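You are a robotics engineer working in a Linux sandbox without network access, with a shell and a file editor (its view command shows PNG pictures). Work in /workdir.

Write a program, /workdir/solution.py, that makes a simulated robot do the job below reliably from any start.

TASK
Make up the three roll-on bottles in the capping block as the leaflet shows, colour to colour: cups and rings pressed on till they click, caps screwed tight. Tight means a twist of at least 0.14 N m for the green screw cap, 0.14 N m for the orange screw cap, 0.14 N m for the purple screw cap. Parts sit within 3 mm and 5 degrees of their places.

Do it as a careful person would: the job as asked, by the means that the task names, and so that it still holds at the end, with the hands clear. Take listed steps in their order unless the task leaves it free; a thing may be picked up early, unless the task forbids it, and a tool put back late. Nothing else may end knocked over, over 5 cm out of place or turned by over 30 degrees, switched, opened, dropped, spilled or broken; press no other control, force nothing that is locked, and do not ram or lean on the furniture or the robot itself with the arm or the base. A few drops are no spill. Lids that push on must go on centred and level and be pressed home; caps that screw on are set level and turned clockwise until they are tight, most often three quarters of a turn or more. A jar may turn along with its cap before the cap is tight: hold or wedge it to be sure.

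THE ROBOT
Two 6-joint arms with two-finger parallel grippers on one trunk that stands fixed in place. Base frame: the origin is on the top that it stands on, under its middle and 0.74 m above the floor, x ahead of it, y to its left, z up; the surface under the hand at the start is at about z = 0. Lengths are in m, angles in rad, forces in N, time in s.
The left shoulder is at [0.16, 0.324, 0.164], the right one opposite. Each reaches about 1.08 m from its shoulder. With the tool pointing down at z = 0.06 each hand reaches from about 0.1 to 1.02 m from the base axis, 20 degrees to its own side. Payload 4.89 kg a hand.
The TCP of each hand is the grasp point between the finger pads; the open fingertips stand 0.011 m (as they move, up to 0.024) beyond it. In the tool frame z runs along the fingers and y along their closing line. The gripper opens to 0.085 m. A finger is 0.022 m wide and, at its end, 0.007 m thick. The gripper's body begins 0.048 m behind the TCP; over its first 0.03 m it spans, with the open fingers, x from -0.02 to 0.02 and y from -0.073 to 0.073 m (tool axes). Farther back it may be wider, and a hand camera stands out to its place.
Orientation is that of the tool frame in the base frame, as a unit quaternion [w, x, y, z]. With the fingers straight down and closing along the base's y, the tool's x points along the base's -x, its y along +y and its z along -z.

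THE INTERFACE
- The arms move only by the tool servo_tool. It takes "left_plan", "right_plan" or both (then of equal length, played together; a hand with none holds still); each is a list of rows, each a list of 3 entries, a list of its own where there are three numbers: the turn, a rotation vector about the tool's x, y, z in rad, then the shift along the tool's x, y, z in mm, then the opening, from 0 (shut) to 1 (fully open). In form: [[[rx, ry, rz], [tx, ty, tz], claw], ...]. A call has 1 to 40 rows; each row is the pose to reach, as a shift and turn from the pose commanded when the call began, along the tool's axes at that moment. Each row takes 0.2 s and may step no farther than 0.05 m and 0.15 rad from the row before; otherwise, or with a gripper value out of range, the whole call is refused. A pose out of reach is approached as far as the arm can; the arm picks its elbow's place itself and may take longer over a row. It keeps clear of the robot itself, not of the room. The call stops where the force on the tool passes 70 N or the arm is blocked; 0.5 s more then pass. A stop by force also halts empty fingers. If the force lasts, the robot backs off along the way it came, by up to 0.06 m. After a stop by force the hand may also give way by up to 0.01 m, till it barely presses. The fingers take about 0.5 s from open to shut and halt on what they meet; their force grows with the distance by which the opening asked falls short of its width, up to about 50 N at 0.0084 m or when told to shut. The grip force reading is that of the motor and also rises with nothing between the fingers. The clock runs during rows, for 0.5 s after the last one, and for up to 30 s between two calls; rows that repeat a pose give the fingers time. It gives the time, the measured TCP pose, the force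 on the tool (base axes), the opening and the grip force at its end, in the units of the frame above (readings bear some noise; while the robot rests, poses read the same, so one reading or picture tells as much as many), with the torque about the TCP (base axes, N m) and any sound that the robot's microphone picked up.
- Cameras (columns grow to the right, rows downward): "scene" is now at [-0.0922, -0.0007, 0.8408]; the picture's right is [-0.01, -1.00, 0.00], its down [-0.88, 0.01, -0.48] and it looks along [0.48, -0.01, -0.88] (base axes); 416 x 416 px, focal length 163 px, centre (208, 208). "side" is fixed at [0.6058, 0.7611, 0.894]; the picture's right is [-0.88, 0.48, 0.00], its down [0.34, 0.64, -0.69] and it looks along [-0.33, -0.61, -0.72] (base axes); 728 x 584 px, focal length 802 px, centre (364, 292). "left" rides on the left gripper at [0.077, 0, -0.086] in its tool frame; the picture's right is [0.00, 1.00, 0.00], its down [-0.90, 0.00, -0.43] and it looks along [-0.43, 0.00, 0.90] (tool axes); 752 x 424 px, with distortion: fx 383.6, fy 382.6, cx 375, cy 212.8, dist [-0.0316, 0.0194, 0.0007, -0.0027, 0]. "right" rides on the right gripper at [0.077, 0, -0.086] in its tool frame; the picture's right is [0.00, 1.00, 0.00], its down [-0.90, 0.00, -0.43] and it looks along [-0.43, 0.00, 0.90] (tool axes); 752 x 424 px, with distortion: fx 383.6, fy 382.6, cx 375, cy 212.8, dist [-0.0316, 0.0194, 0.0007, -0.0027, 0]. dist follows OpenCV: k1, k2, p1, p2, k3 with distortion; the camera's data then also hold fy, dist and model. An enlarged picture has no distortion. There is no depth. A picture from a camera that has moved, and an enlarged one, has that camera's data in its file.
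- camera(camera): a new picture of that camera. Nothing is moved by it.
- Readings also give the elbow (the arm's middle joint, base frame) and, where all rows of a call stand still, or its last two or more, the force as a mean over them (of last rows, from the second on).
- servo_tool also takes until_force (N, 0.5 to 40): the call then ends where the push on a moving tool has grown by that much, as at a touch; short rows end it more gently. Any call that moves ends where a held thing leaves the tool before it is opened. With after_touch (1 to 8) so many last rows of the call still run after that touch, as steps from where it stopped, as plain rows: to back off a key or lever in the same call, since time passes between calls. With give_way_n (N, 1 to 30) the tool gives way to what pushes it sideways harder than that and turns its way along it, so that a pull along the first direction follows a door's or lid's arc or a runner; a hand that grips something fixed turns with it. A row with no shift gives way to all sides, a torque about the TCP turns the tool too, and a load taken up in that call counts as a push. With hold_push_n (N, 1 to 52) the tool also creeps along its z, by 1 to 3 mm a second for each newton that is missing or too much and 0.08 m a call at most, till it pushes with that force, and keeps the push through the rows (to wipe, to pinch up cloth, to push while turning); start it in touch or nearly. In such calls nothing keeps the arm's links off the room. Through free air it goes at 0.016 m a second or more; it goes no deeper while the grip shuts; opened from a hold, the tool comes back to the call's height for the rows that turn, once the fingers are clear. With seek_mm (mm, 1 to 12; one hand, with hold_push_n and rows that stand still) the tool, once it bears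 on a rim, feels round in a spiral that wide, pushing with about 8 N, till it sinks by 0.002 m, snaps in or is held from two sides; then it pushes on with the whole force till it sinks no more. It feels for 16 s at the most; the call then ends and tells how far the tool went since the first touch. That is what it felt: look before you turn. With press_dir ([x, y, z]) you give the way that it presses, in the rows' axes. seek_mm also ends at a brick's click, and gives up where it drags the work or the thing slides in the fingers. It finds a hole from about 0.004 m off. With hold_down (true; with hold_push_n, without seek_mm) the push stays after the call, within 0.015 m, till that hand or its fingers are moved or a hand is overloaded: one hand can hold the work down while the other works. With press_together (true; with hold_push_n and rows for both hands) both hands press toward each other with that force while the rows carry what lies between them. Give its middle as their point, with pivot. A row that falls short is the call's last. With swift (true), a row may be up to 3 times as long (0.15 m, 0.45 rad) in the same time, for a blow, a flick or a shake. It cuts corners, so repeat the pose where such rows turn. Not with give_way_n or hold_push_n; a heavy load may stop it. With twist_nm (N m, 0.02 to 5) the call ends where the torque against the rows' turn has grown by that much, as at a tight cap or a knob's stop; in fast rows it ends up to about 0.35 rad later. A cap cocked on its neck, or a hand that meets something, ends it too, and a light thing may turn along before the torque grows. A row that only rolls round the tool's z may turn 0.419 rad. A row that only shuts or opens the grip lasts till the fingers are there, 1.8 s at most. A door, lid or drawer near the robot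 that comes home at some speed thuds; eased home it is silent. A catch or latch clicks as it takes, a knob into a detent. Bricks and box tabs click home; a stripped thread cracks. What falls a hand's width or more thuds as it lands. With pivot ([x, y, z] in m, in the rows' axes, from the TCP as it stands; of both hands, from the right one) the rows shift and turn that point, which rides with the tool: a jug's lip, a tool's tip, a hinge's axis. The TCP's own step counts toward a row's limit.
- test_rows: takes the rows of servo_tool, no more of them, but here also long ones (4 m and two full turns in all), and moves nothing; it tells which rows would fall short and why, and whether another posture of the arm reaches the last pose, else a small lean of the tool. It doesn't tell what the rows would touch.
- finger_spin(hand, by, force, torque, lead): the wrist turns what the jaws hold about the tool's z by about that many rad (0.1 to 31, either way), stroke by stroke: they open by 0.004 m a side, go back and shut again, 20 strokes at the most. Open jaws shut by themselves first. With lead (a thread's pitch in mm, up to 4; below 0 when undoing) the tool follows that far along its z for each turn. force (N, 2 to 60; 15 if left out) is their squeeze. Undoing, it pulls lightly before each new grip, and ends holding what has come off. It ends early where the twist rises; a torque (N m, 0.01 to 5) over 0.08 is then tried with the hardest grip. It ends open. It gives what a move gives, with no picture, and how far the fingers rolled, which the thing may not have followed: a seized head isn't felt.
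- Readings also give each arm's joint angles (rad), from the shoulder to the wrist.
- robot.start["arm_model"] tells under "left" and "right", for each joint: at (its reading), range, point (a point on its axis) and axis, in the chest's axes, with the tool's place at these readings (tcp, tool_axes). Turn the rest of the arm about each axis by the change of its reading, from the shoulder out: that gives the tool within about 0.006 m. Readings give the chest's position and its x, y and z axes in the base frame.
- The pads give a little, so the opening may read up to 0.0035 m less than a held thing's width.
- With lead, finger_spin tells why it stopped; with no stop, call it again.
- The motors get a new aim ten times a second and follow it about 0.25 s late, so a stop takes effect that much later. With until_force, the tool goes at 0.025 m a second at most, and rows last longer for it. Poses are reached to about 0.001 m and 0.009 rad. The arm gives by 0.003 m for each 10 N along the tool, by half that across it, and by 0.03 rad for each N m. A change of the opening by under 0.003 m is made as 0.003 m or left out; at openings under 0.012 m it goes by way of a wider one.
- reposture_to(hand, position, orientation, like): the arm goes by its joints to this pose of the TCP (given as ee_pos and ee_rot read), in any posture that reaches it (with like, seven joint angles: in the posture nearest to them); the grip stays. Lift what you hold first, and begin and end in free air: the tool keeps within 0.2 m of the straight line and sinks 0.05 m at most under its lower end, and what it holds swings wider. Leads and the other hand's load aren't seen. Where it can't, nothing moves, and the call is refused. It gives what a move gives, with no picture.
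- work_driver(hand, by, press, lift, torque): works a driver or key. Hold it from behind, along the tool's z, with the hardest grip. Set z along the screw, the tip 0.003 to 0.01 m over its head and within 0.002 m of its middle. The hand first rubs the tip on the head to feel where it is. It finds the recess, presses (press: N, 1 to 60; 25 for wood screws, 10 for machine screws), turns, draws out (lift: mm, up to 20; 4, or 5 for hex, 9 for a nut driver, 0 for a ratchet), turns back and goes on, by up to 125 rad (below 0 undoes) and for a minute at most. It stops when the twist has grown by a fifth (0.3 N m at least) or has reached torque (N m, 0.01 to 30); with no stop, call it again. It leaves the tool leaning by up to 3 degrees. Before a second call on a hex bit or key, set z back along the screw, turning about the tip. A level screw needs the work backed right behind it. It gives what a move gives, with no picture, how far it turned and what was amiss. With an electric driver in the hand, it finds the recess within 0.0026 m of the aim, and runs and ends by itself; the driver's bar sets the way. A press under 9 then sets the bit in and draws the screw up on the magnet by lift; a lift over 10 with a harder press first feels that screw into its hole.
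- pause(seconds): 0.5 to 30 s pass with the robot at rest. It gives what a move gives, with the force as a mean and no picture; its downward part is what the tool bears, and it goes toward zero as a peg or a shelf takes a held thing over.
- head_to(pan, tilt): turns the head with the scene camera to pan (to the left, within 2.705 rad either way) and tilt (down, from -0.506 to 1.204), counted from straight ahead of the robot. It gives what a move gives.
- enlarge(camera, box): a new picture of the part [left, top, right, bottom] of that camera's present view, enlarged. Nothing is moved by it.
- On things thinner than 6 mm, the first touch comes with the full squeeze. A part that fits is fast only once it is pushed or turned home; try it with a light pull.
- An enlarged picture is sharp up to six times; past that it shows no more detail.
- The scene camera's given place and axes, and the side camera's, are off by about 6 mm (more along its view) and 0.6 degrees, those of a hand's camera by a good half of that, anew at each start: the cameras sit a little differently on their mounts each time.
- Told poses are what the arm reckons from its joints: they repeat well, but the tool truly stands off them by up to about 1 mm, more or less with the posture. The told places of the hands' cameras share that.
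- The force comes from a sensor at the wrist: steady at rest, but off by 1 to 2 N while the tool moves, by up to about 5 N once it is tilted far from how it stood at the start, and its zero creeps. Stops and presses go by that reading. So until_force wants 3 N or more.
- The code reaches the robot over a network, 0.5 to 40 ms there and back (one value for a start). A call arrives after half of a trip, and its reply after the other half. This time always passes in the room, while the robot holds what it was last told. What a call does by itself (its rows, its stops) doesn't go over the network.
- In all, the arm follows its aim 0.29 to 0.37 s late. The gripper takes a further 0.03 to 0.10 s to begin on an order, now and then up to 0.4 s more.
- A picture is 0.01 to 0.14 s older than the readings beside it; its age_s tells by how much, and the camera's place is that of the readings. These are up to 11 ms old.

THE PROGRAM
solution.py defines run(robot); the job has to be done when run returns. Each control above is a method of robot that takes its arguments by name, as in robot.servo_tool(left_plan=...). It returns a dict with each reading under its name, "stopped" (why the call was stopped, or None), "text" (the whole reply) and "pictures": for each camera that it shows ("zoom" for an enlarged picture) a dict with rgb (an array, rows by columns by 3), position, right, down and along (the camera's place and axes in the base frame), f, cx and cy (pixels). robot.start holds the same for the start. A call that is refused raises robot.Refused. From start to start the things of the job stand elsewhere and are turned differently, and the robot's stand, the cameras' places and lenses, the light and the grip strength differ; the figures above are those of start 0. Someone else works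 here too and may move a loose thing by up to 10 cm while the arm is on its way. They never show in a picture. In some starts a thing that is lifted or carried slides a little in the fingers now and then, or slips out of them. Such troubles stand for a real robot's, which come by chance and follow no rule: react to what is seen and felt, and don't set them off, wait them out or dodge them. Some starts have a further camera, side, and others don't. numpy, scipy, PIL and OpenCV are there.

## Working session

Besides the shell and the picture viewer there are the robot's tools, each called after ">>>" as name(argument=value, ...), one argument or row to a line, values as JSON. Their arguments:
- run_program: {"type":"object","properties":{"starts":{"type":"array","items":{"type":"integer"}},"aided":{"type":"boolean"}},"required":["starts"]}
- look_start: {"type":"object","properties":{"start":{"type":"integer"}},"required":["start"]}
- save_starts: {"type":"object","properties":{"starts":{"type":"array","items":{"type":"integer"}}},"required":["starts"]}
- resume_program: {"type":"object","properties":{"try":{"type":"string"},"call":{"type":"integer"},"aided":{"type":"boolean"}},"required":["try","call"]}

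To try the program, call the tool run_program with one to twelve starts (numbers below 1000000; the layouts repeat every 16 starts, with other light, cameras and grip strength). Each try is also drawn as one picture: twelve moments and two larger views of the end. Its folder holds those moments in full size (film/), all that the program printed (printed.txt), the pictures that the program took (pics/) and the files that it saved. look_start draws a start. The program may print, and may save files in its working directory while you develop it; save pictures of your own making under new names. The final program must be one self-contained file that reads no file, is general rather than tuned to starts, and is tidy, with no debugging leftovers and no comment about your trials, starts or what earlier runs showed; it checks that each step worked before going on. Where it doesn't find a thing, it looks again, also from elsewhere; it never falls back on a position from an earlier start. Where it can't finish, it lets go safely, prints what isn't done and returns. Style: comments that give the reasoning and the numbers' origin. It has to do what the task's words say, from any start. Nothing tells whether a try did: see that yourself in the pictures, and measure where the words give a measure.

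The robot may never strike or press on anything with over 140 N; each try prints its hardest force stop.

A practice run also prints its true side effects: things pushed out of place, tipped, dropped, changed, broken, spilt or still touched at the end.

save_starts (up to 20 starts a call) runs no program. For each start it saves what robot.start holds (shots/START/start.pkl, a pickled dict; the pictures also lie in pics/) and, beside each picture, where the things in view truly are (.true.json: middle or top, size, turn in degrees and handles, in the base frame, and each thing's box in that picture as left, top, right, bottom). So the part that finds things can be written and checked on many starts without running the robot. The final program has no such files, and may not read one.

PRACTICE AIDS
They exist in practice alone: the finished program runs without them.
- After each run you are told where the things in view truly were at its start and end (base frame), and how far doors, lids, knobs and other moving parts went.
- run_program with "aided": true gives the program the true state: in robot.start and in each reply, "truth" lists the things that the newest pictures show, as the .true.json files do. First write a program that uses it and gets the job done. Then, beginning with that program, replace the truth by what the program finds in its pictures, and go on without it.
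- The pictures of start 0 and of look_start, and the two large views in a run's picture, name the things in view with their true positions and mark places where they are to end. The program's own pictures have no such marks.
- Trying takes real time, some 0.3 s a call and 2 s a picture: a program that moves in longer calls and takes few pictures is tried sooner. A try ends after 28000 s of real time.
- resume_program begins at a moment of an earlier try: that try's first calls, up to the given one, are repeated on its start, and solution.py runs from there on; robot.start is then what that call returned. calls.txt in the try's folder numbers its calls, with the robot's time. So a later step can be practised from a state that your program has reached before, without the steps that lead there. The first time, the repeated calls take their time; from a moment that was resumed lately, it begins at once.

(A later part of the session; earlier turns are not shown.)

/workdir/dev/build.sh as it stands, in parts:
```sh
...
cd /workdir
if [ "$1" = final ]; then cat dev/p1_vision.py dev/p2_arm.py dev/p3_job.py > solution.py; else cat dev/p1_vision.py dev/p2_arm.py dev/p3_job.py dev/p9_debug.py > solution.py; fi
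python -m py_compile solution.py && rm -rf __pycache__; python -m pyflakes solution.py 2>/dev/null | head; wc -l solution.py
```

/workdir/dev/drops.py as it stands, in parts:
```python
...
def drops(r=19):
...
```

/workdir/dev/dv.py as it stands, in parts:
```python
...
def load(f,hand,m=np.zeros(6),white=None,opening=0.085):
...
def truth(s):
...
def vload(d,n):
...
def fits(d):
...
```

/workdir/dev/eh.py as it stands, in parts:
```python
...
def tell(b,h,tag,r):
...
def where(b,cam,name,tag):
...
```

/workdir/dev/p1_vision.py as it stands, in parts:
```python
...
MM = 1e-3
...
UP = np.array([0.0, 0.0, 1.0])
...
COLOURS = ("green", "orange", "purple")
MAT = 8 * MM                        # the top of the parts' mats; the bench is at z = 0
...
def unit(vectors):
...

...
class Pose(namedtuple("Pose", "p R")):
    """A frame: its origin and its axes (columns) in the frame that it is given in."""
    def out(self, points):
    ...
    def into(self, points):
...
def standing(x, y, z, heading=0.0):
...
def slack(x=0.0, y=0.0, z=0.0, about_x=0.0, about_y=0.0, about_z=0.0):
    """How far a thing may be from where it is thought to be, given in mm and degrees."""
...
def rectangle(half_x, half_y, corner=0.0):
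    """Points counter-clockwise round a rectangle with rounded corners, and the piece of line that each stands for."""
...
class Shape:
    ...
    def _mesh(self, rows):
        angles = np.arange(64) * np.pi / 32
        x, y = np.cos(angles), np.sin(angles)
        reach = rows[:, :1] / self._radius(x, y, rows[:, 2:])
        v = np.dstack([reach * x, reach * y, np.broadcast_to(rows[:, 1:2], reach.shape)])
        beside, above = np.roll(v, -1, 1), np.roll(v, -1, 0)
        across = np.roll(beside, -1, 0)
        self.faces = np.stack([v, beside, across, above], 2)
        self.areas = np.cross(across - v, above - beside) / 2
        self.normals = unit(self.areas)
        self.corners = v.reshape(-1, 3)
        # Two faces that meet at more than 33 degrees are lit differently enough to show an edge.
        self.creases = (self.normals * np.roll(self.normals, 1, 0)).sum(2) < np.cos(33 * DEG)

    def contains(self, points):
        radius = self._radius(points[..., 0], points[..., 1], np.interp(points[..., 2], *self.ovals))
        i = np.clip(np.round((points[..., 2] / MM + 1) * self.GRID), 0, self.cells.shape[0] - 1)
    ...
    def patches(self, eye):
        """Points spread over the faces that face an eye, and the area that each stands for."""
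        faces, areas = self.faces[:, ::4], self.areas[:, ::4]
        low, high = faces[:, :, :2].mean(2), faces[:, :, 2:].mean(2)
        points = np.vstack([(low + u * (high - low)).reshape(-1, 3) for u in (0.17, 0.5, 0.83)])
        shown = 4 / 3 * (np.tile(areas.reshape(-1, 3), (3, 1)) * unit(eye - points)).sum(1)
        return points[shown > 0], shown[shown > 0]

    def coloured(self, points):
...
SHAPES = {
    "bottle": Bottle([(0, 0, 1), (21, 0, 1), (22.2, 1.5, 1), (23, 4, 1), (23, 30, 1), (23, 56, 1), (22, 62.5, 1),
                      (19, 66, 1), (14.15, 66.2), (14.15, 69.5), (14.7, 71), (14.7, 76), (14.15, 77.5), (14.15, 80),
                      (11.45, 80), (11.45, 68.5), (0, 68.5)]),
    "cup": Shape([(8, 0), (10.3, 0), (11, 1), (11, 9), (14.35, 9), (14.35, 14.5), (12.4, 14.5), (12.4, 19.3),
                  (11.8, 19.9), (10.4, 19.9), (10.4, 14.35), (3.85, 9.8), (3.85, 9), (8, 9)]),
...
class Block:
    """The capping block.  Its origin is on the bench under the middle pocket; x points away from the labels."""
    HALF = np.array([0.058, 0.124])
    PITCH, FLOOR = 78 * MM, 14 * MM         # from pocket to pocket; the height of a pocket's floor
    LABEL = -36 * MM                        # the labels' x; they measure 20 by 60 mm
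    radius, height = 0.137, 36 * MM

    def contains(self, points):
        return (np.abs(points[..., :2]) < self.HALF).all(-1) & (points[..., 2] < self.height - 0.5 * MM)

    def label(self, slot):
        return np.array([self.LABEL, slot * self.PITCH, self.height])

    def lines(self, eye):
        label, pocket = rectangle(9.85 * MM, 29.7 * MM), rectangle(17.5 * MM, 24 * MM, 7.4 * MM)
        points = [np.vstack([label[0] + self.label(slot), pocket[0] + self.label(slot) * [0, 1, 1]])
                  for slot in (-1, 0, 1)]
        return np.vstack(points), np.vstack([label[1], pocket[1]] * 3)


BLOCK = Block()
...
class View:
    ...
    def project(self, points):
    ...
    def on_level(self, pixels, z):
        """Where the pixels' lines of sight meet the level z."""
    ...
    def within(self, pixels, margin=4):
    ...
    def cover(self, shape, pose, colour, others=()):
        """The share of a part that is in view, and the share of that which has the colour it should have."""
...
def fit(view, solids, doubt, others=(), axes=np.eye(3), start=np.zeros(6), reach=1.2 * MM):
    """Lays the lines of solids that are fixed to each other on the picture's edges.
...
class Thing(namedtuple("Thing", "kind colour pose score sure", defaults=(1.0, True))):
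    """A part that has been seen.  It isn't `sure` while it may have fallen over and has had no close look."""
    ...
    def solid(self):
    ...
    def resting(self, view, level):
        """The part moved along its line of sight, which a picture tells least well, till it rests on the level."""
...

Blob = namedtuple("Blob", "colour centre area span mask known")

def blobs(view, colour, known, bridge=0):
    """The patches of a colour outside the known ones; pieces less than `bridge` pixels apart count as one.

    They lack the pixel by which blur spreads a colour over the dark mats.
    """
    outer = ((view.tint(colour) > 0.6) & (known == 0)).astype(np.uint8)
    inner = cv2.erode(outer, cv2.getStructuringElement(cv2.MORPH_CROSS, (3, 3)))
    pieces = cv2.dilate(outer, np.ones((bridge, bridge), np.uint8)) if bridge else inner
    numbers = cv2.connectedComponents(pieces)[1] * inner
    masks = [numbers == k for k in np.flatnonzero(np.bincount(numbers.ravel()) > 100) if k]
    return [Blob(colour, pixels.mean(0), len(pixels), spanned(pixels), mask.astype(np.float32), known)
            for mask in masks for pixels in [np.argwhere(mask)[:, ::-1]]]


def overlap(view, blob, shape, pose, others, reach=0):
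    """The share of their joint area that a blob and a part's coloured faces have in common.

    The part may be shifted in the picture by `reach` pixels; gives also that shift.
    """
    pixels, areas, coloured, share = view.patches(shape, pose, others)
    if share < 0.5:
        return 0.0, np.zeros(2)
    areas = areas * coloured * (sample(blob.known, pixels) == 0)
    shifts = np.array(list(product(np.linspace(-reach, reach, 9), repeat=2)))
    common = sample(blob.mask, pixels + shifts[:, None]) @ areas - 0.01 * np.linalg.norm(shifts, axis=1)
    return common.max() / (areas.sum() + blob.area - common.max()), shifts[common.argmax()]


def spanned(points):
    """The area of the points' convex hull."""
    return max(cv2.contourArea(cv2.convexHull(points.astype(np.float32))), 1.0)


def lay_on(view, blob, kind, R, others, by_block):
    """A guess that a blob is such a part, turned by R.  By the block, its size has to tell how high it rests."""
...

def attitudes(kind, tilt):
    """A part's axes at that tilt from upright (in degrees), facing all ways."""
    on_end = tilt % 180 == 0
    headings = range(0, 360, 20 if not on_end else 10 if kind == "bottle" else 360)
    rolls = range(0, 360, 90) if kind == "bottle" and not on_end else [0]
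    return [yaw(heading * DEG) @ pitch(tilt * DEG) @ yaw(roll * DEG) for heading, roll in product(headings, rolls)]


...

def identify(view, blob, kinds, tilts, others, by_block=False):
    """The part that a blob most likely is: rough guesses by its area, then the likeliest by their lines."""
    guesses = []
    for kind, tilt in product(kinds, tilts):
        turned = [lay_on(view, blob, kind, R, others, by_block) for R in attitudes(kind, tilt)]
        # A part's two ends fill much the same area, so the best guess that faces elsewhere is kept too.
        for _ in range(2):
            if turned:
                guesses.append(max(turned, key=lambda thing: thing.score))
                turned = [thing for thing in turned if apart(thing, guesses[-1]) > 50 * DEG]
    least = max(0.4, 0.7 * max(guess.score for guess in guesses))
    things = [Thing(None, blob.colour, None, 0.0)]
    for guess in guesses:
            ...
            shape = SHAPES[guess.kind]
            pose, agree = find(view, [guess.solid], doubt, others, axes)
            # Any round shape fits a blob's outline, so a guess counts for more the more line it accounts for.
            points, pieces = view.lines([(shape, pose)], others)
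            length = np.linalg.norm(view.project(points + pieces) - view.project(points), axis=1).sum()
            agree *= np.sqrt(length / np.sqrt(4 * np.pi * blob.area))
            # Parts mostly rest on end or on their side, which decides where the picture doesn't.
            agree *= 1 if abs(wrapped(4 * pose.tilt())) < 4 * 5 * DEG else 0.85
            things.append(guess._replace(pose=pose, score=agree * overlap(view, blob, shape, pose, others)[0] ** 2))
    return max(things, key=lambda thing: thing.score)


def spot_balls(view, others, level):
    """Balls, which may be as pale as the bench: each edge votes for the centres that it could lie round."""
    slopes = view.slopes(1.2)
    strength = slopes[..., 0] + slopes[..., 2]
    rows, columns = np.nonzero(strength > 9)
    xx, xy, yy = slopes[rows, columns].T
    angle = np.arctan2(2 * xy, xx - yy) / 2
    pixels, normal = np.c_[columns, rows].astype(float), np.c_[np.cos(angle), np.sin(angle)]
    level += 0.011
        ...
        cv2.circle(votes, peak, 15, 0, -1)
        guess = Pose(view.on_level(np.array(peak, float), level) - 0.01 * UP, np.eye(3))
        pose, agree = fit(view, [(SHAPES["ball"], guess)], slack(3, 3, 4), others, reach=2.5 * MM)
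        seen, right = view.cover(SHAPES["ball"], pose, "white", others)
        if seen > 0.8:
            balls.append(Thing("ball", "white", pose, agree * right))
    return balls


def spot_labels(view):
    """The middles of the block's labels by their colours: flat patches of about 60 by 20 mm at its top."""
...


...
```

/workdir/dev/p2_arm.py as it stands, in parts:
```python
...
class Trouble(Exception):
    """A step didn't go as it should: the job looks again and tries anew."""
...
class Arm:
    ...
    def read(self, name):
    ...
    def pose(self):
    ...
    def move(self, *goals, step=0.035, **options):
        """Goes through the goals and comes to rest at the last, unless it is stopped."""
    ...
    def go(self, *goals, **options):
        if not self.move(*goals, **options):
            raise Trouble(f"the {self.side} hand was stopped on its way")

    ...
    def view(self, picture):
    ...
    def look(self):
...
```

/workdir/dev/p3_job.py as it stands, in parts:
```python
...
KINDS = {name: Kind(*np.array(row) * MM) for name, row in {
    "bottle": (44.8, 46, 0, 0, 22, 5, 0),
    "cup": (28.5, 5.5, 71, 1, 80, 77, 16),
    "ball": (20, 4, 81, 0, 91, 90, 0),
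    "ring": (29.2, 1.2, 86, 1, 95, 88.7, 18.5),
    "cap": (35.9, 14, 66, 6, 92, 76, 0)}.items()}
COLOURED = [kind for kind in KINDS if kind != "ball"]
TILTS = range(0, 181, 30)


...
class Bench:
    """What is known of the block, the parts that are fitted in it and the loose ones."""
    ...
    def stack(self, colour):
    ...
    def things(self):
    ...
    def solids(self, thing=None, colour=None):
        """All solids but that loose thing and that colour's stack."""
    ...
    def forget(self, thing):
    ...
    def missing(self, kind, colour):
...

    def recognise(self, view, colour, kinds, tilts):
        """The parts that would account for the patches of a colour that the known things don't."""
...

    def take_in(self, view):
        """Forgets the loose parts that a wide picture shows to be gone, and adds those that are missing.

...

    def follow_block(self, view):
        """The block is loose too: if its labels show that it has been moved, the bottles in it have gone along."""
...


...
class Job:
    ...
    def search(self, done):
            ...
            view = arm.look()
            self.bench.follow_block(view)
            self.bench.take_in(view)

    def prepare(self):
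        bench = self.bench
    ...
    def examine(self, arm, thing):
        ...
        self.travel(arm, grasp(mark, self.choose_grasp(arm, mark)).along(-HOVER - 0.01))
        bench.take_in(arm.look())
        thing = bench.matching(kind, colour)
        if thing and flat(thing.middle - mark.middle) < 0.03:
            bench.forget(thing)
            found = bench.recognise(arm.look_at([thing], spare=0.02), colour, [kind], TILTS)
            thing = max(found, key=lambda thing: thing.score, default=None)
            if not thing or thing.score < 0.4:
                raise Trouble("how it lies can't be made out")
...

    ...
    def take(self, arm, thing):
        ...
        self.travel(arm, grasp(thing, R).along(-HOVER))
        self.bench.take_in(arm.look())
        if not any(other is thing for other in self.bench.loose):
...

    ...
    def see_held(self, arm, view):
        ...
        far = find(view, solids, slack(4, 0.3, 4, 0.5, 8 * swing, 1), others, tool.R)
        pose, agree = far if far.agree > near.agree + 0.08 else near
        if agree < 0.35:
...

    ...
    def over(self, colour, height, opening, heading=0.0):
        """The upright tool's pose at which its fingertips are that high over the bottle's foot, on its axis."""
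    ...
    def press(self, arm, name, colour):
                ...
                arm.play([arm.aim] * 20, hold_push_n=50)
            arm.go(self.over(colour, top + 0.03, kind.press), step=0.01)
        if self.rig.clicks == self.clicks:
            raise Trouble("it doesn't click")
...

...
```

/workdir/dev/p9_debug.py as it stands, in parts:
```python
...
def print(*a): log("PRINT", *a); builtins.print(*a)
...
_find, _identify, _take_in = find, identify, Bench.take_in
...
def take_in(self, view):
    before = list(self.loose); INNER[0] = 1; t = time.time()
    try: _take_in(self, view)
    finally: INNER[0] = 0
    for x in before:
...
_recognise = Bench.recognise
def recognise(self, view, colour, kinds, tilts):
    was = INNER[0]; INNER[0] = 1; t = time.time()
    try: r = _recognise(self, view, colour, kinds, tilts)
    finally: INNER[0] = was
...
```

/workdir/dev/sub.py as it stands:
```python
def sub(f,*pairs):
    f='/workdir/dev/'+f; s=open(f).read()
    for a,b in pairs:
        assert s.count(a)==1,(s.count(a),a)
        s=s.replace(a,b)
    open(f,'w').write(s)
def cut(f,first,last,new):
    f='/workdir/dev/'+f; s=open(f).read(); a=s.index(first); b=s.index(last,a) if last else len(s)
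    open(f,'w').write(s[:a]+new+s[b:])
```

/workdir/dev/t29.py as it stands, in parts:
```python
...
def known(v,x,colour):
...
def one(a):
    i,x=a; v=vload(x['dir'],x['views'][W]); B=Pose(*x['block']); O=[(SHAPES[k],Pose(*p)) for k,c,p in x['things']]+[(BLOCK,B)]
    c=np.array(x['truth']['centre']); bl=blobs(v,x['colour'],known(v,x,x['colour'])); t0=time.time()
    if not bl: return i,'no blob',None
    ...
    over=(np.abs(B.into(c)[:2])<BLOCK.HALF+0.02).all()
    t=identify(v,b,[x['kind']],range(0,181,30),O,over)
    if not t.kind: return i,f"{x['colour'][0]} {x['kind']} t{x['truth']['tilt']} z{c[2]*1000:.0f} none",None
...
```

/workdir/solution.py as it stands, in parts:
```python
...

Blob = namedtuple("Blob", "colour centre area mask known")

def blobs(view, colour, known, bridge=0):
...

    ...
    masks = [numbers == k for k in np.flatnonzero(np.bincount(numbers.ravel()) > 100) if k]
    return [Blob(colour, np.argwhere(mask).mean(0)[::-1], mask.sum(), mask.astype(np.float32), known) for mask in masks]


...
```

```bash
cd /workdir/dev && python - <<'E'
from sub import *
sub('p1_vision.py',
('Blob = namedtuple("Blob", "colour centre area span mask known")','Blob = namedtuple("Blob", "colour centre area mask known")'),
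('''    return [Blob(colour, pixels.mean(0), len(pixels), spanned(pixels), mask.astype(np.float32), known)
            for mask in masks for pixels in [np.argwhere(mask)[:, ::-1]]]
''','''    return [Blob(colour, np.argwhere(mask).mean(0)[::-1], mask.sum(), mask.astype(np.float32), known) for mask in masks]
'''),
('''def identify(view, blob, kinds, tilts, others, by_block=False):''','''def identify(view, blob, kinds, tilts, levels, others):'''),
('''    for kind, tilt in product(kinds, tilts):
        turned = [lay_on(view, blob, kind, R, others, by_block) for R in attitudes(kind, tilt)]''',
'''    for kind, tilt, level in product(kinds, tilts, levels):
        turned = [lay_on(view, blob, kind, R, level, others) for R in attitudes(kind, tilt)]'''))
cut('p1_vision.py','def spanned(points):','def attitudes(','''def lay_on(view, blob, kind, R, level, others):
    """A guess that a blob is such a part, turned by R and resting on that level."""
    shape = SHAPES[kind]
    middle = R @ UP * shape.height / 2
    height = level + middle[2] - (shape.corners @ R[2]).min()
    centre = view.on_level(blob.centre, height)
    for reach in (0.4, 0.1):
        score, shift = overlap(view, blob, shape, Pose(centre - middle, R), others, reach * np.sqrt(blob.area))
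        centre = view.on_level(view.project(centre) + shift, height)
    return Thing(kind, blob.colour, Pose(centre - middle, R), score)


''')
sub('t29.py',("range(0,181,30),O,over)","range(0,181,30),(MAT/2,0.02,BLOCK.height) if over else (MAT/2,),O)"))
E
time python t29.py 2
```

```text
0 g cup t67 z14: e49 dt27 s0.39 17s BAD | 55 g cap t90 z18: e11 dt-4 s0.65 4s BAD | 56 o cap t70 z87: e22 dt-0 s0.39 13s BAD | 71 o cup t14 z20: e2 dt-14 s0.76 8s BAD | 75 p cap t90 z89: e18 dt-12 s0.33 13s BAD
scores [0.33 0.39 0.39 0.5  0.57 0.62 0.64 0.65 0.76 0.76 0.76 0.91 0.92 0.94]
real	4m37.895s
user	9m2.384s
sys	0m3.669s
```

View /workdir/view/a.png

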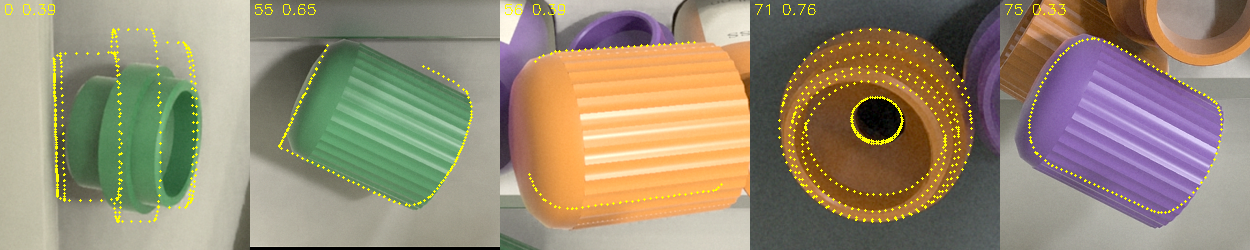

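```bash
cd /workdir/dev && python t38.py 2 0 55; python - <<'E'
from t29 import *
D=drops()
for i in (0,55):
    x=D[i]; v=vload(x['dir'],x['views'][2]); B=Pose(*x['block']); O=[(SHAPES[k],Pose(*p)) for k,c,p in x['things']]+[(BLOCK,B)]
    c=np.array(x['truth']['centre']); bl=blobs(v,x['colour'],known(v,x,x['colour']))
    b=min(bl,key=lambda b:np.linalg.norm(b.centre-v.project(c))-np.sqrt(b.area)*0.3)
    print(i,x['truth'],B.into(c),v.eye,b.area,v.size)
    for lev in (0.004,0.02,0.036):
        print(lev,[ '%.2f'%max(lay_on(v,b,x['kind'],R,lev,O).score for R in attitudes(x['kind'],t)) for t in range(0,181,30)])
E
```

```text
   t90 -> t94 z60 a0.37 iou0.71 l4.26 s0.39
   t120 -> t118 z23 a0.36 iou0.78 l3.78 s0.42
g cup t67 z14: e49 dt27 s0.39 22s BAD
   t60 -> t71 z18 a0.65 iou0.73 l0.92 s0.33
   t90 -> t86 z28 a0.51 iou1.10 l1.14 s0.65
   t120 -> t115 z31 a0.53 iou0.72 l1.68 s0.36
g cap t90 z18: e11 dt-4 s0.65 6s BADTraceback (most recent call last):
  File "<stdin>", line 1, in <module>
  File "/workdir/dev/t29.py", line 10, in <module>
    W=int(sys.argv[1])
          ~~~~~~~~^^^
IndexError: list index out of range
```

```bash
cd /workdir/dev && cat > t40.py <<'E'
from t29 import *
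D=drops()
for i in map(int,sys.argv[2:]):
    x=D[i]; v=vload(x['dir'],x['views'][W]); B=Pose(*x['block']); O=[(SHAPES[k],Pose(*p)) for k,c,p in x['things']]+[(BLOCK,B)]
    c=np.array(x['truth']['centre']); bl=blobs(v,x['colour'],known(v,x,x['colour']))
    b=min(bl,key=lambda b:np.linalg.norm(b.centre-v.project(c))-np.sqrt(b.area)*0.3)
    print(i,x['truth'],B.into(c),v.eye,b.area,v.size)
    for lev in (0.0,0.004,0.02,0.036):
        print(lev,[ '%.2f'%max(lay_on(v,b,x['kind'],R,lev,O).score for R in attitudes(x['kind'],t)) for t in range(0,181,30)])
    cv2.imwrite(f'/workdir/view/b{i}.png',np.hstack([v.rgb[...,::-1],np.dstack([b.mask*255]*3)]))
E
python t40.py 2 0 55
```

```text
0 {'name': 'green ball cup', 'centre': [0.334, 0.09, 0.014], 'size': [0.029, 0.029, 0.02], 'yaw': -110.0, 'tilt': 67, 'foot_top_z': [-0.005, 0.033]} [-0.01  0.14  0.01] [0.26 0.09 0.22] 17733 [752 421]
0.0 ['0.84', '0.93', '0.94', '0.95', '0.93', '0.90', '0.85']
0.004 ['0.81', '0.88', '0.93', '0.93', '0.92', '0.88', '0.83']
0.02 ['0.69', '0.80', '0.92', '0.89', '0.88', '0.77', '0.73']
0.036 ['0.62', '0.69', '0.82', '0.82', '0.80', '0.66', '0.63']
55 {'name': 'green screw cap', 'centre': [0.425, -0.138, 0.018], 'size': [0.036, 0.036, 0.044], 'yaw': 153.0, 'tilt': 90, 'foot_top_z': [-0.007, 0.043]} [ 0.08 -0.09  0.02] [ 0.35 -0.14  0.22] 43982 [752 421]
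0.0 ['0.68', '0.82', '1.00', '1.12', '0.99', '0.95', '0.77']
0.004 ['0.70', '0.85', '0.96', '1.13', '1.02', '0.92', '0.78']
0.02 ['0.74', '0.84', '0.97', '1.12', '1.09', '0.81', '0.81']
0.036 ['0.66', '0.74', '1.10', '0.92', '1.06', '0.79', '0.72'][ WARN:0@7.046] global loadsave.cpp:1063 imwrite_ Unsupported depth image for selected encoder is fallbacked to CV_8U.
```

```bash
cd /workdir/dev && python - <<'E'
from sub import *
sub('p1_vision.py',
('''        self.faces = np.stack([v, beside, across, above], 2)
        self.areas = np.cross(across - v, above - beside) / 2
        self.normals = unit(self.areas)
''','''        self.faces = np.stack([v, beside, across, above], 2)
        areas = np.cross(across - v, above - beside) / 2
        self.normals = unit(areas)
        spots = []
        for low, high, area in zip((v + beside)[:, ::2] / 2, (above + across)[:, ::2] / 2, areas[:, ::2]):
            count = 1 + int(np.linalg.norm(high - low, axis=1).max() / (3 * MM))
            spots += [np.c_[low + (high - low) * (k + 0.5) / count, area * 2 / count] for k in range(count)]
        self.spots, self.spot_areas = np.hsplit(np.vstack(spots), 2)
'''),
('''        faces, areas = self.faces[:, ::4], self.areas[:, ::4]
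        low, high = faces[:, :, :2].mean(2), faces[:, :, 2:].mean(2)
        points = np.vstack([(low + u * (high - low)).reshape(-1, 3) for u in (0.17, 0.5, 0.83)])
        shown = 4 / 3 * (np.tile(areas.reshape(-1, 3), (3, 1)) * unit(eye - points)).sum(1)
        return points[shown > 0], shown[shown > 0]
''','''        shown = (self.spot_areas * unit(eye - self.spots)).sum(1)
        return self.spots[shown > 0], shown[shown > 0]
'''),
('''    return common.max() / (areas.sum() + blob.area - common.max()), shifts[common.argmax()]
''','''    most = min(common.max(), blob.area)
    return most / (areas.sum() + blob.area - most), shifts[common.argmax()]
'''))
E
grep -n "\.areas" p1_vision.py p2_arm.py p3_job.py; python -c "
from p1_vision import *
print({k:len(s.spots) for k,s in SHAPES.items()})"; time python t29.py 2
```

```text
{'bottle': 2368, 'cup': 832, 'ball': 864, 'ring': 384, 'cap': 1376}
0 g cup t67 z14: e2 dt113 s0.33 21s BAD | 25 g cap t0 z58: e15 dt73 s0.46 21s BAD | 56 o cap t70 z87: e19 dt45 s0.27 26s BAD | 75 p cap t90 z89: e17 dt-42 s0.32 16s BAD
scores [0.27 0.32 0.33 0.46 0.63 0.63 0.64 0.64 0.69 0.72 0.79 0.8  0.8  0.81]
real	6m55.647s
user	13m34.962s
sys	0m4.395s
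```

```bash
cd /workdir/dev && python t38.py 2 25 && python t40.py 2 25 2>/dev/null
```

```text
   t0 -> t0 z55 a0.76 iou0.81 l0.76 s0.43
   t0 -> t0 z55 a0.76 iou0.81 l0.76 s0.43
   t0 -> t0 z57 a0.64 iou0.78 l0.77 s0.34
   t30 -> t31 z48 a0.56 iou0.82 l0.84 s0.35
   t30 -> t3 z53 a0.70 iou0.78 l0.75 s0.37
   t30 -> t6 z58 a0.81 iou0.77 l0.82 s0.44
   t60 -> t73 z43 a0.99 iou0.71 l1.17 s0.54
g cap t0 z58: e15 dt73 s0.46 17s BAD
25 {'name': 'green screw cap', 'centre': [0.357, -0.054, 0.058], 'size': [0.036, 0.036, 0.044], 'yaw': -85.0, 'tilt': 0, 'foot_top_z': [0.036, 0.08]} [ 0.01 -0.05  0.06] [ 0.28 -0.06  0.23] 37508 [752 421]
0.0 ['0.63', '0.73', '0.70', '0.00', '0.56', '0.00', '0.00']
0.004 ['0.67', '0.81', '0.81', '0.64', '0.73', '0.67', '0.00']
0.02 ['0.86', '0.87', '0.78', '0.83', '0.79', '0.74', '0.71']
0.036 ['0.77', '0.85', '0.68', '0.70', '0.72', '0.86', '0.71']
```

View /workdir/view/b25.png

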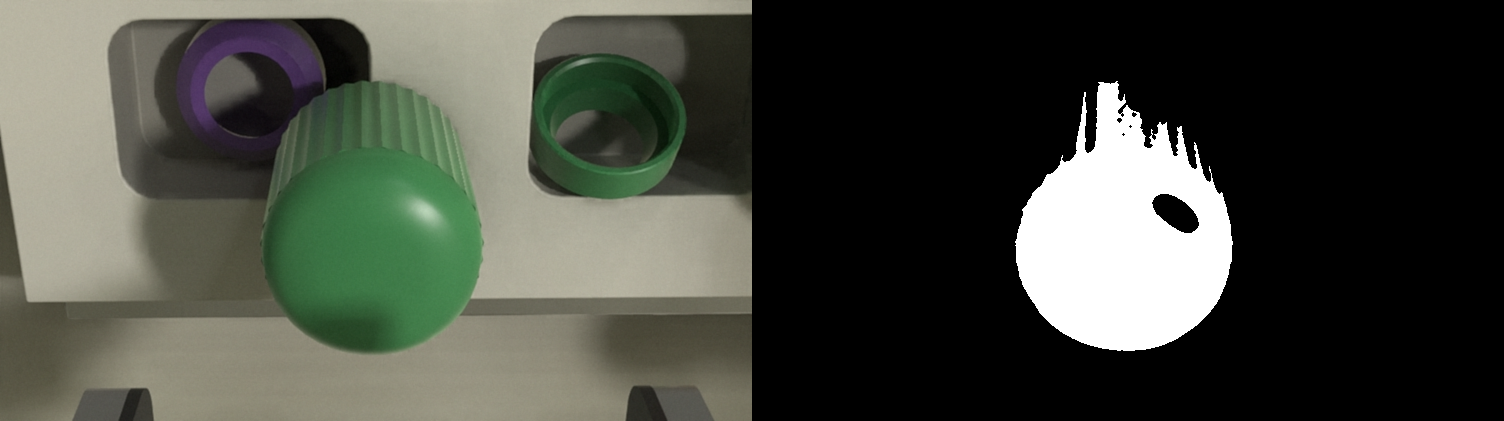

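```bash
cd /workdir/dev && python - <<'E'
from sub import *
sub('p1_vision.py',
('''zip((v + beside)[:, ::2] / 2, (above + across)[:, ::2] / 2, areas[:, ::2]):
            count = 1 + int(np.linalg.norm(high - low, axis=1).max() / (3 * MM))
            spots += [np.c_[low + (high - low) * (k + 0.5) / count, area * 2 / count] for k in range(count)]''',
'''zip((v + beside)[:, ::4] / 2, (above + across)[:, ::4] / 2, areas[:, ::4]):
            count = 1 + int(np.linalg.norm(high - low, axis=1).max() / (3 * MM))
            spots += [np.c_[low + (high - low) * (k + 0.5) / count, area * 4 / count] for k in range(count)]'''),
('''    HALF = np.array([0.058, 0.124])
''','''    HALF, POCKET = np.array([0.058, 0.124]), np.array([17.5, 24]) * MM      # half sizes
'''),
('''        return (np.abs(points[..., :2]) < self.HALF).all(-1) & (points[..., 2] < self.height - 0.5 * MM)
''','''        x, y, z = np.moveaxis(points, -1, 0)
        pocket = (np.abs(x) < self.POCKET[0]) & (np.abs((y / self.PITCH + 0.5) % 1 - 0.5) * self.PITCH < self.POCKET[1])
        top = np.where(pocket, self.FLOOR, self.height) - 0.5 * MM
        return (np.abs(x) < self.HALF[0]) & (np.abs(y) < self.HALF[1]) & (z < top)
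'''),
('rectangle(17.5 * MM, 24 * MM, 7.4 * MM)','rectangle(*self.POCKET, 7.4 * MM)'),
('''            things.append(guess._replace(pose=pose, score=agree * overlap''','''            # Nor do they sink into other things, by more than the 6 mm that a picture may be wrong about height.
            spots = pose.out(shape.spots) + 6 * MM * UP
            agree *= 0.5 if any(solid.contains(at.into(spots)).mean() > 0.03 for solid, at in others) else 1
            things.append(guess._replace(pose=pose, score=agree * overlap'''))
E
time python t29.py 2
```

```text
56 o cap t70 z87: e39 dt-1 s0.17 12s BAD | 71 o cup t14 z20: e2 dt-14 s0.75 5s BAD | 75 p cap t90 z89: e30 dt-5 s0.37 17s BAD
scores [0.17 0.37 0.4  0.55 0.63 0.63 0.66 0.67 0.67 0.68 0.71 0.71 0.73 0.73]
real	3m53.062s
user	7m35.966s
sys	0m3.366s
```

```bash
cd /workdir/dev && time python t29.py 0; cat t36.py; cat t35.py; cat dv.py | head -60
```

```text
0 g cup t67 z14: e4 dt42 s0.56 16s BAD | 6 o cap t90 z18: e15 dt-11 s0.41 5s BAD | 17 g bot t91 z52: e29 dt89 s0.17 70s BAD | 21 o cup t0 z18: e4 dt180 s1.23 9s BAD | 23 o rin t0 z14: e4 dt168 s0.68 4s BAD | 30 g bot t90 z25: e12 dt50 s0.21 23s BAD | 32 p bot t66 z56: e6 dt14 s0.69 54s BAD | 33 g cup t0 z46: e6 dt170 s0.81 13s BAD | 46 p rin t0 z14: e4 dt180 s0.72 3s BAD | 48 p cap t81 z24: e5 dt-19 s0.58 4s BAD | 54 o rin t0 z6: e5 dt176 s0.64 3s BAD | 56 o cap t70 z87: e3 dt-14 s0.71 16s BAD | 63 g cup t0 z18: e12 dt180 s0.71 6s BAD | 71 o cup t14 z20: e5 dt166 s1.08 6s BAD | 73 p rin t0 z6: e2 dt180 s0.73 3s BAD
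scores [0.17 0.21 0.33 0.41 0.48 0.56 0.56 0.58 0.59 0.64 0.67 0.68 0.69 0.69]
from drops import *
for i,x in enumerate(drops()):
    if x['kind']=='ball' and len(x['views'])>=2:
        O=[(SHAPES[k],Pose(*p)) for k,c,p in x['things']]+[(BLOCK,Pose(*x['block']))]; c=np.array(x['truth']['centre']); s=f'{i} {c*1000}'
        for n in x['views'][:2]:
            v=vload(x['dir'],n); B=spot_balls(v,O,MAT)+spot_balls(v,O,BLOCK.height)
            good=[b for b in B if np.linalg.norm(b.middle-c)<.025]; bad=[b.score for b in B if np.linalg.norm(b.middle-c)>=.025]
            g=max(good,key=lambda b:b.score,default=None)
            s+=f" | {g and round(g.score,2)} e{g and np.round((g.middle-c)*1000)} false {max(bad,default=0):.2f}"
        print(s)
# identify with all tilts on logged hover zooms of standing parts
from dv import *
from multiprocessing import Pool
def one(d):
    out=[]
    for f in fits(d):
        k=f['solids'][0][0]
        if abs(f['doubt'][0]-2.5*MM)>1e-9 or k=='ball' or f['agree']<.4: continue
        v=vload(d,f['n']); O=sol(f['others']); p=Pose(*f['solids'][0][1]); t=time.time()
        c=max(COLOURS,key=lambda c:v.cover(SHAPES[k],p,c,O)[1])
        B=blobs(v,c,np.zeros(v.rgb.shape[:2],np.uint8)); b=max(B,key=lambda b:b.area)
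        r=identify(v,b,[k],range(0,181,30),O,.012)
        out.append((k,r.score,r.pose.tilt()/DEG if r.kind else -1,np.linalg.norm(r.pose.p-p.p)/MM if r.kind else -1,abs(wrapped(r.pose.heading()-p.heading()))/DEG*(k=='bottle') if r.kind else -1,time.time()-t,d[-8:],f['n']))
    return out
if __name__=='__main__':
    R=sum(Pool(2).map(one,sorted(glob.glob('/workdir/runs/018_start*')),1),[])
    pickle.dump(R,open('/tmp/t35.pkl','wb'))
    for k in ('bottle','cup','ring','cap'):
        X=np.array([r[1:6] for r in R if r[0]==k])
        print(k,len(X),'score',np.percentile(X[:,0],[0,10,50]),'tilt',np.sort(X[:,1])[-4:],'err',np.sort(X[:,2])[-4:],'head',np.sort(X[:,3])[-3:],'t',X[:,4].max().round(1))
import os; os.environ['OPENBLAS_NUM_THREADS']='1'
import pickle,sys,time,glob,json; sys.path.insert(0,'/workdir/dev')
from p1_vision import *
import p1_vision as PV
from mont import mont
np.set_printoptions(suppress=True,precision=2,linewidth=200)
def mnt(*a): return np.r_[np.array(a[:3])*MM,np.array(a[3:])*DEG]
M={(0,'left'):mnt(-0.79,0.28,-1.51,-0.1,0.19,0.28),(0,'right'):mnt(-2.2,-0.59,3.19,0,0.1,0.2),(3,'left'):mnt(-0.36,-1.05,0.52,-0.09,-0.13,-0.27),(3,'right'):mnt(0.54,-2.94,-2.36,-0.1,0.31,-0.31),(6,'left'):mnt(0.78,0.32,1.78,0.16,-0.39,-0.29),(6,'right'):mnt(-1.58,-0.34,7.37,-0.18,0.36,0.54)}
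def load(f,hand,m=np.zeros(6),white=None,opening=0.085):
    p=pickle.load(open(f'/workdir/runs/{f}.pkl','rb'))
    v=View(p,m,white_of(p['rgb']) if white is None else white,(Fingers(opening),Pose(*p['pose'][hand]))); v.pic=p; return v
def overlay(v,solids,others=(),size=480,gain=1.6,A=None):
    if A is None: A=v.project(v.lines(solids,others)[0])
    if len(A)==0: A=v.project(solids[0][1].out(np.array([[0,0,0],[.02,.02,.02]])))
    c=(A.min(0)+A.max(0))/2; h=max((A.max(0)-A.min(0)).max()*0.65,20); s=size/2/h
    im=cv2.warpAffine(np.clip((v.rgb/255)**0.75*255*gain/1.3,0,255).astype(np.uint8),np.array([[s,0,size/2-s*c[0]],[0,s,size/2-s*c[1]]]),(size,size),flags=cv2.INTER_CUBIC)[...,::-1].copy()
    for u in (A-c)*s+size/2: cv2.circle(im,tuple(np.round(u*8).astype(int)),8,(0,255,255),-1,shift=3)
    return im
def truth(s):
    T={}
    for f in glob.glob(f'/workdir/shots/{s%16}/pics/*true.json'):
        d=json.load(open(f))
        for t in (d if isinstance(d,list) else d.get('things',d)): T[t['name']+str(t['centre'])]=t
    return list(T.values())
def rdir(r,s=None): return sorted(glob.glob(f'/workdir/runs/{r:03d}_start{"*" if s is None else s}'))[0]
def vload(d,n):
    p=pickle.load(open(f'{d}/v{n:03d}.pkl','rb')); p['rgb']=cv2.imread(f'{d}/v{n:03d}.png')[...,::-1].copy()
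    return View(p,p['mount'],p['white'],(Fingers(p['opening']),Pose(*p['tool'])))
def sol(L): return [(BLOCK if k=='block' else SHAPES[k],Pose(*p)) for k,p in L]
def fits(d):
    if not os.path.exists(d+'/fits.pkl'): return []
    f=open(d+'/fits.pkl','rb'); out=[]
    while True:
        try: out.append(pickle.load(f))
        except EOFError: return out
real	4m22.912s
user	8m31.267s
sys	0m3.170s
```

```bash
cd /workdir/dev && python t38.py 0 17 30 && python t40.py 0 17 30 2>/dev/null && python - <<'E'
import cv2,numpy as np
a=[cv2.imread(f'/workdir/view/b{i}.png') for i in (17,30)]
cv2.imwrite('/workdir/view/b.png',np.vstack(a))
E
```

```text
g bot t91 z52: e29 dt89 s0.17 59s BAD
g bot t90 z25: e12 dt50 s0.21 17s BAD
17 {'name': 'green roll-on bottle', 'centre': [0.346, 0.072, 0.052], 'size': [0.046, 0.033, 0.08], 'yaw': -162.0, 'tilt': 91, 'foot_top_z': [0.034, 0.07]} [0.   0.07 0.05] [0.29 0.08 0.38] 1142 [752 424]
0.0 ['0.44', '0.55', '0.53', '0.50', '0.47', '0.56', '0.55']
0.004 ['0.45', '0.53', '0.50', '0.51', '0.47', '0.55', '0.54']
0.02 ['0.44', '0.55', '0.43', '0.48', '0.44', '0.49', '0.48']
0.036 ['0.43', '0.50', '0.40', '0.43', '0.45', '0.44', '0.43']
30 {'name': 'green roll-on bottle', 'centre': [0.385, 0.215, 0.025], 'size': [0.046, 0.033, 0.08], 'yaw': 157.0, 'tilt': 90, 'foot_top_z': [0.008, 0.041]} [0.04 0.26 0.03] [0.35 0.2  0.39] 1048 [752 424]
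0.0 ['0.41', '0.46', '0.45', '0.52', '0.46', '0.50', '0.51']
0.004 ['0.41', '0.45', '0.44', '0.50', '0.42', '0.49', '0.50']
0.02 ['0.43', '0.43', '0.40', '0.45', '0.40', '0.44', '0.45']
0.036 ['0.42', '0.40', '0.36', '0.44', '0.35', '0.39', '0.40']
```

View /workdir/view/b.png

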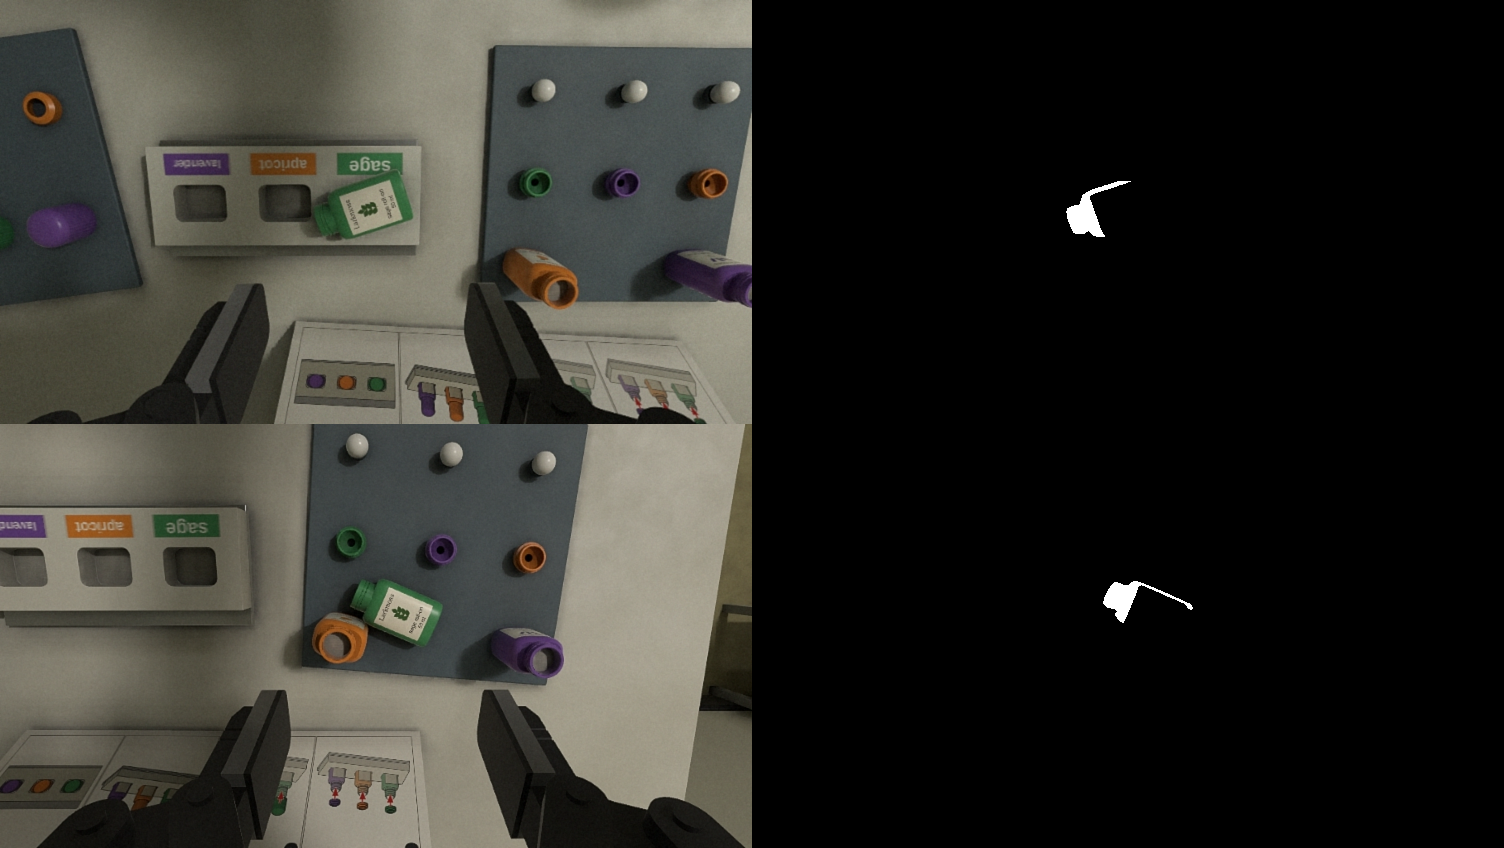

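```bash
cd /workdir/dev && python - <<'E'
from sub import *
cut('p1_vision.py','''        guess = Pose(view.on_level(np.array(peak, float), level)''','def spot_labels(','''        guess = Pose(view.on_level(np.array(peak, float), level) - 0.01 * UP, np.eye(3))
        balls.append(try_ball(view, guess, others))
    return balls


''')
sub('p1_vision.py',('def spot_balls(view, others, level):','''def try_ball(view, guess, others):
    pose, agree = fit(view, [(SHAPES["ball"], guess)], slack(3, 3, 4), others, reach=2.5 * MM)
    seen, right = view.cover(SHAPES["ball"], pose, "white", others)
    return Thing("ball", "white", pose, agree * right * (seen > 0.8))


def spot_balls(view, others, level):'''))
cut('p3_job.py','    def recognise(self','    def follow_block(','''    def recognise(self, view, colour, kinds):
        """The parts that would account for the patches of a colour that the known things don't."""
        outlines = [thing.corners for thing in self.things() if thing.colour == colour]
        outlines.append(self.block.out(BLOCK.label(self.slots[colour]) + rectangle(0.011, 0.032)[0]))
        known = np.zeros(view.rgb.shape[:2], np.uint8)
        for points in outlines:
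            if view.within(view.project(points)).any():
                cv2.fillConvexPoly(known, cv2.convexHull(np.round(view.project(points)).astype(np.int32)), 1)
        known = cv2.dilate(known, np.ones((7, 7), np.uint8))
        if not self.room:       # at first all parts stand on their mats
            return [identify(view, blob, kinds, [0], [MAT], self.solids()) for blob in blobs(view, colour, known)]
        things = []
        for blob in blobs(view, colour, known, bridge=3):   # its label all but cuts a lying bottle in two
            places = np.array([view.on_level(blob.centre, z) for z in (BLOCK.height, 0.1)])
            by_block = (np.abs(self.block.into(places)[:, :2]) < BLOCK.HALF + 0.01).all(1).any()
            levels = (MAT / 2, 0.02, BLOCK.height) if by_block else (MAT / 2,)
            if places[0, 0] < self.room[0] + 0.04:          # colours beyond the room are the leaflet's pictures
                things.append(identify(view, blob, kinds, range(0, 181, 30), levels, self.solids()))
        return things

    def take_in(self, view, enlarge):
        """Forgets the loose parts that a wide picture shows to be gone, and adds those that are missing.

        A part that has gone missing may lie anyhow, which takes a close look to tell.
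        """
        for thing in self.loose:
            seen, right = view.cover(*thing.solid, thing.colour, self.solids(thing))
            if seen > 0.5 and right < 0.5:
                self.forget(thing)
        found = []
        for colour in COLOURS:
            wanted = [kind for kind in KINDS if kind != "ball" and self.missing(kind, colour)]
            for thing in self.recognise(view, colour, wanted) if wanted else ():
                if thing.score > (0.15 if self.room else 0.33):
                    found.append(thing._replace(sure=False) if self.room else thing.resting(view, MAT))
        for level in (MAT, BLOCK.height)[:2 if self.room else 1] if self.missing("ball", "white") else ():
            for ball in spot_balls(view, self.solids(), level):
                # Off the dark mats a ball's outline is too faint to be sure of at this size.
                if self.room and 0.4 < ball.score < 0.9:
                    ball = try_ball(enlarge([ball]), ball.pose, self.solids())
                found += [ball] * int(ball.score > 0.8)
        for thing in sorted(found, key=lambda thing: -thing.score):
            twice = thing.kind == "ball" and any(np.linalg.norm(thing.middle - other.middle) < 0.018
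                                                 for other in self.things())
            if self.missing(thing.kind, thing.colour) and not twice:
                self.loose.append(thing)

''')
sub('p3_job.py',
('''COLOURED = [kind for kind in KINDS if kind != "ball"]
TILTS = range(0, 181, 30)
''',''),
('''            self.bench.follow_block(view)
            self.bench.take_in(view)

    def prepare''','''            self.bench.follow_block(view)
            self.bench.take_in(view, arm.look_at)

    def prepare'''),
('bench.take_in(arm.look())\n        thing = bench.matching','bench.take_in(arm.look(), arm.look_at)\n        thing = bench.matching'),
('colour, [kind], TILTS)','colour, [kind])'),
('thing.score < 0.4:','thing.score < 0.3:'),
('self.bench.take_in(arm.look())','self.bench.take_in(arm.look(), arm.look_at)'),
('''            self.bench.take_in(view)
        elif''','''            self.bench.take_in(view, arm.look_at)
        elif'''),
('near.agree + 0.08','near.agree + 0.05'),
('''            arm.go(self.over(colour, top + 0.03, kind.press), step=0.01)
''','''            # As the fingertips leave the part, the call may end as if a held thing had left them.
            if not arm.move(self.over(colour, top + 0.03, kind.press), step=0.01):
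                arm.go(self.over(colour, top + 0.03, kind.press), step=0.01)
'''))
sub('p2_arm.py',('''raise Trouble(f"the {self.side} hand was stopped on its way")''','''raise Trouble(f"the {self.side} hand was stopped: {self.rig.reading['stopped'] or 'out of reach'}")'''))
sub('p9_debug.py',('def take_in(self, view):','def take_in(self, view, *a):'),('_take_in(self, view)\n','_take_in(self, view, *a)\n'),
('def recognise(self, view, colour, kinds, tilts):','def recognise(self, view, colour, kinds):'),('_recognise(self, view, colour, kinds, tilts)','_recognise(self, view, colour, kinds)'))
sub('t29.py',("known(v,x,x['colour']));","known(v,x,x['colour']),3);"))
E
python t29.py 0 17 30 32; cat > t41.py <<'E'
# survey with the real Bench.take_in on logged lookout views
from dv import *
import re
from multiprocessing import Pool
exec(open('/workdir/dev/p2_arm.py').read()); exec(open('/workdir/dev/p3_job.py').read())
N=dict(bottle="roll-on bottle", cup="ball cup", ring="snap ring", cap="screw cap", ball='ball')
def one(d):
    s=int(d.split('start')[1]); T=truth(s)
    B=[t['centre'] for t in T if t['name']=='capping block']
    B=standing(B[0][0],B[0][1],0) if B else Pose(*[o for f in fits(d) for o in f['others'] if o[0]=='block'][0][1])
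    ns=[int(f[-7:-4]) for f in sorted(glob.glob(d+'/v0[2-4]*.pkl'))]
    ns=[n for n in ns if abs(pickle.load(open(f'{d}/v{n:03d}.pkl','rb'))['tool'][0][2]-0.29)<0.005][:4]
    b=Bench(); b.block=B; b.slots=dict(green=1,orange=0,purple=-1)
    for n in ns:
        v=vload(d,n); L=spot_labels(v)
        b.take_in(v,None)
    err=[]
    for t in b.loose:
        c=[np.array(x['centre']) for x in T if (x['name']==f'{t.colour} {N[t.kind]}' or t.kind=='ball' and 'ball' in x['name'] and 'cup' not in x['name'])]
        err.append(min([np.linalg.norm(t.middle-x) for x in c],default=np.nan)*1000)
    return f"{d[-11:]} views {len(ns)} found {len(b.loose)} minscore {min(t.score for t in b.loose):.2f} maxerr {np.nanmax(err):.1f}"
if __name__=='__main__': print('\n'.join(Pool(2).map(one,sorted(sum([glob.glob(f'/workdir/runs/{a}_start*') for a in sys.argv[1:]],[])),1)))
E
time python t41.py 018 019 020
```

```text
32 p bot t66 z56: e6 dt14 s0.69 42s BAD
scores [0.55 0.69 0.76]multiprocessing.pool.RemoteTraceback: 
"""
Traceback (most recent call last):
  File "/workdir/dev/t41.py", line 21, in one
    return f"{d[-11:]} views {len(ns)} found {len(b.loose)} minscore {min(t.score for t in b.loose):.2f} maxerr {np.nanmax(err):.1f}"
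                                                                      ~~~^^^^^^^^^^^^^^^^^^^^^^^^^^
ValueError: min() iterable argument is empty
"""

The above exception was the direct cause of the following exception:

Traceback (most recent call last):
  File "/workdir/dev/t41.py", line 22, in <module>
    if __name__=='__main__': print('\n'.join(Pool(2).map(one,sorted(sum([glob.glob(f'/workdir/runs/{a}_start*') for a in sys.argv[1:]],[])),1)))
                                             ~~~~~~~~~~~^^^^^^^^^^^^^^^^^^^^^^^^^^^^^^^^^^^^^^^^^^^^^^^^^^^^^^^^^^^^^^^^^^^^^^^^^^^^^^^^^^^^^^
ValueError: min() iterable argument is empty

real	2m31.435s
user	4m47.604s
sys	0m2.584s
```

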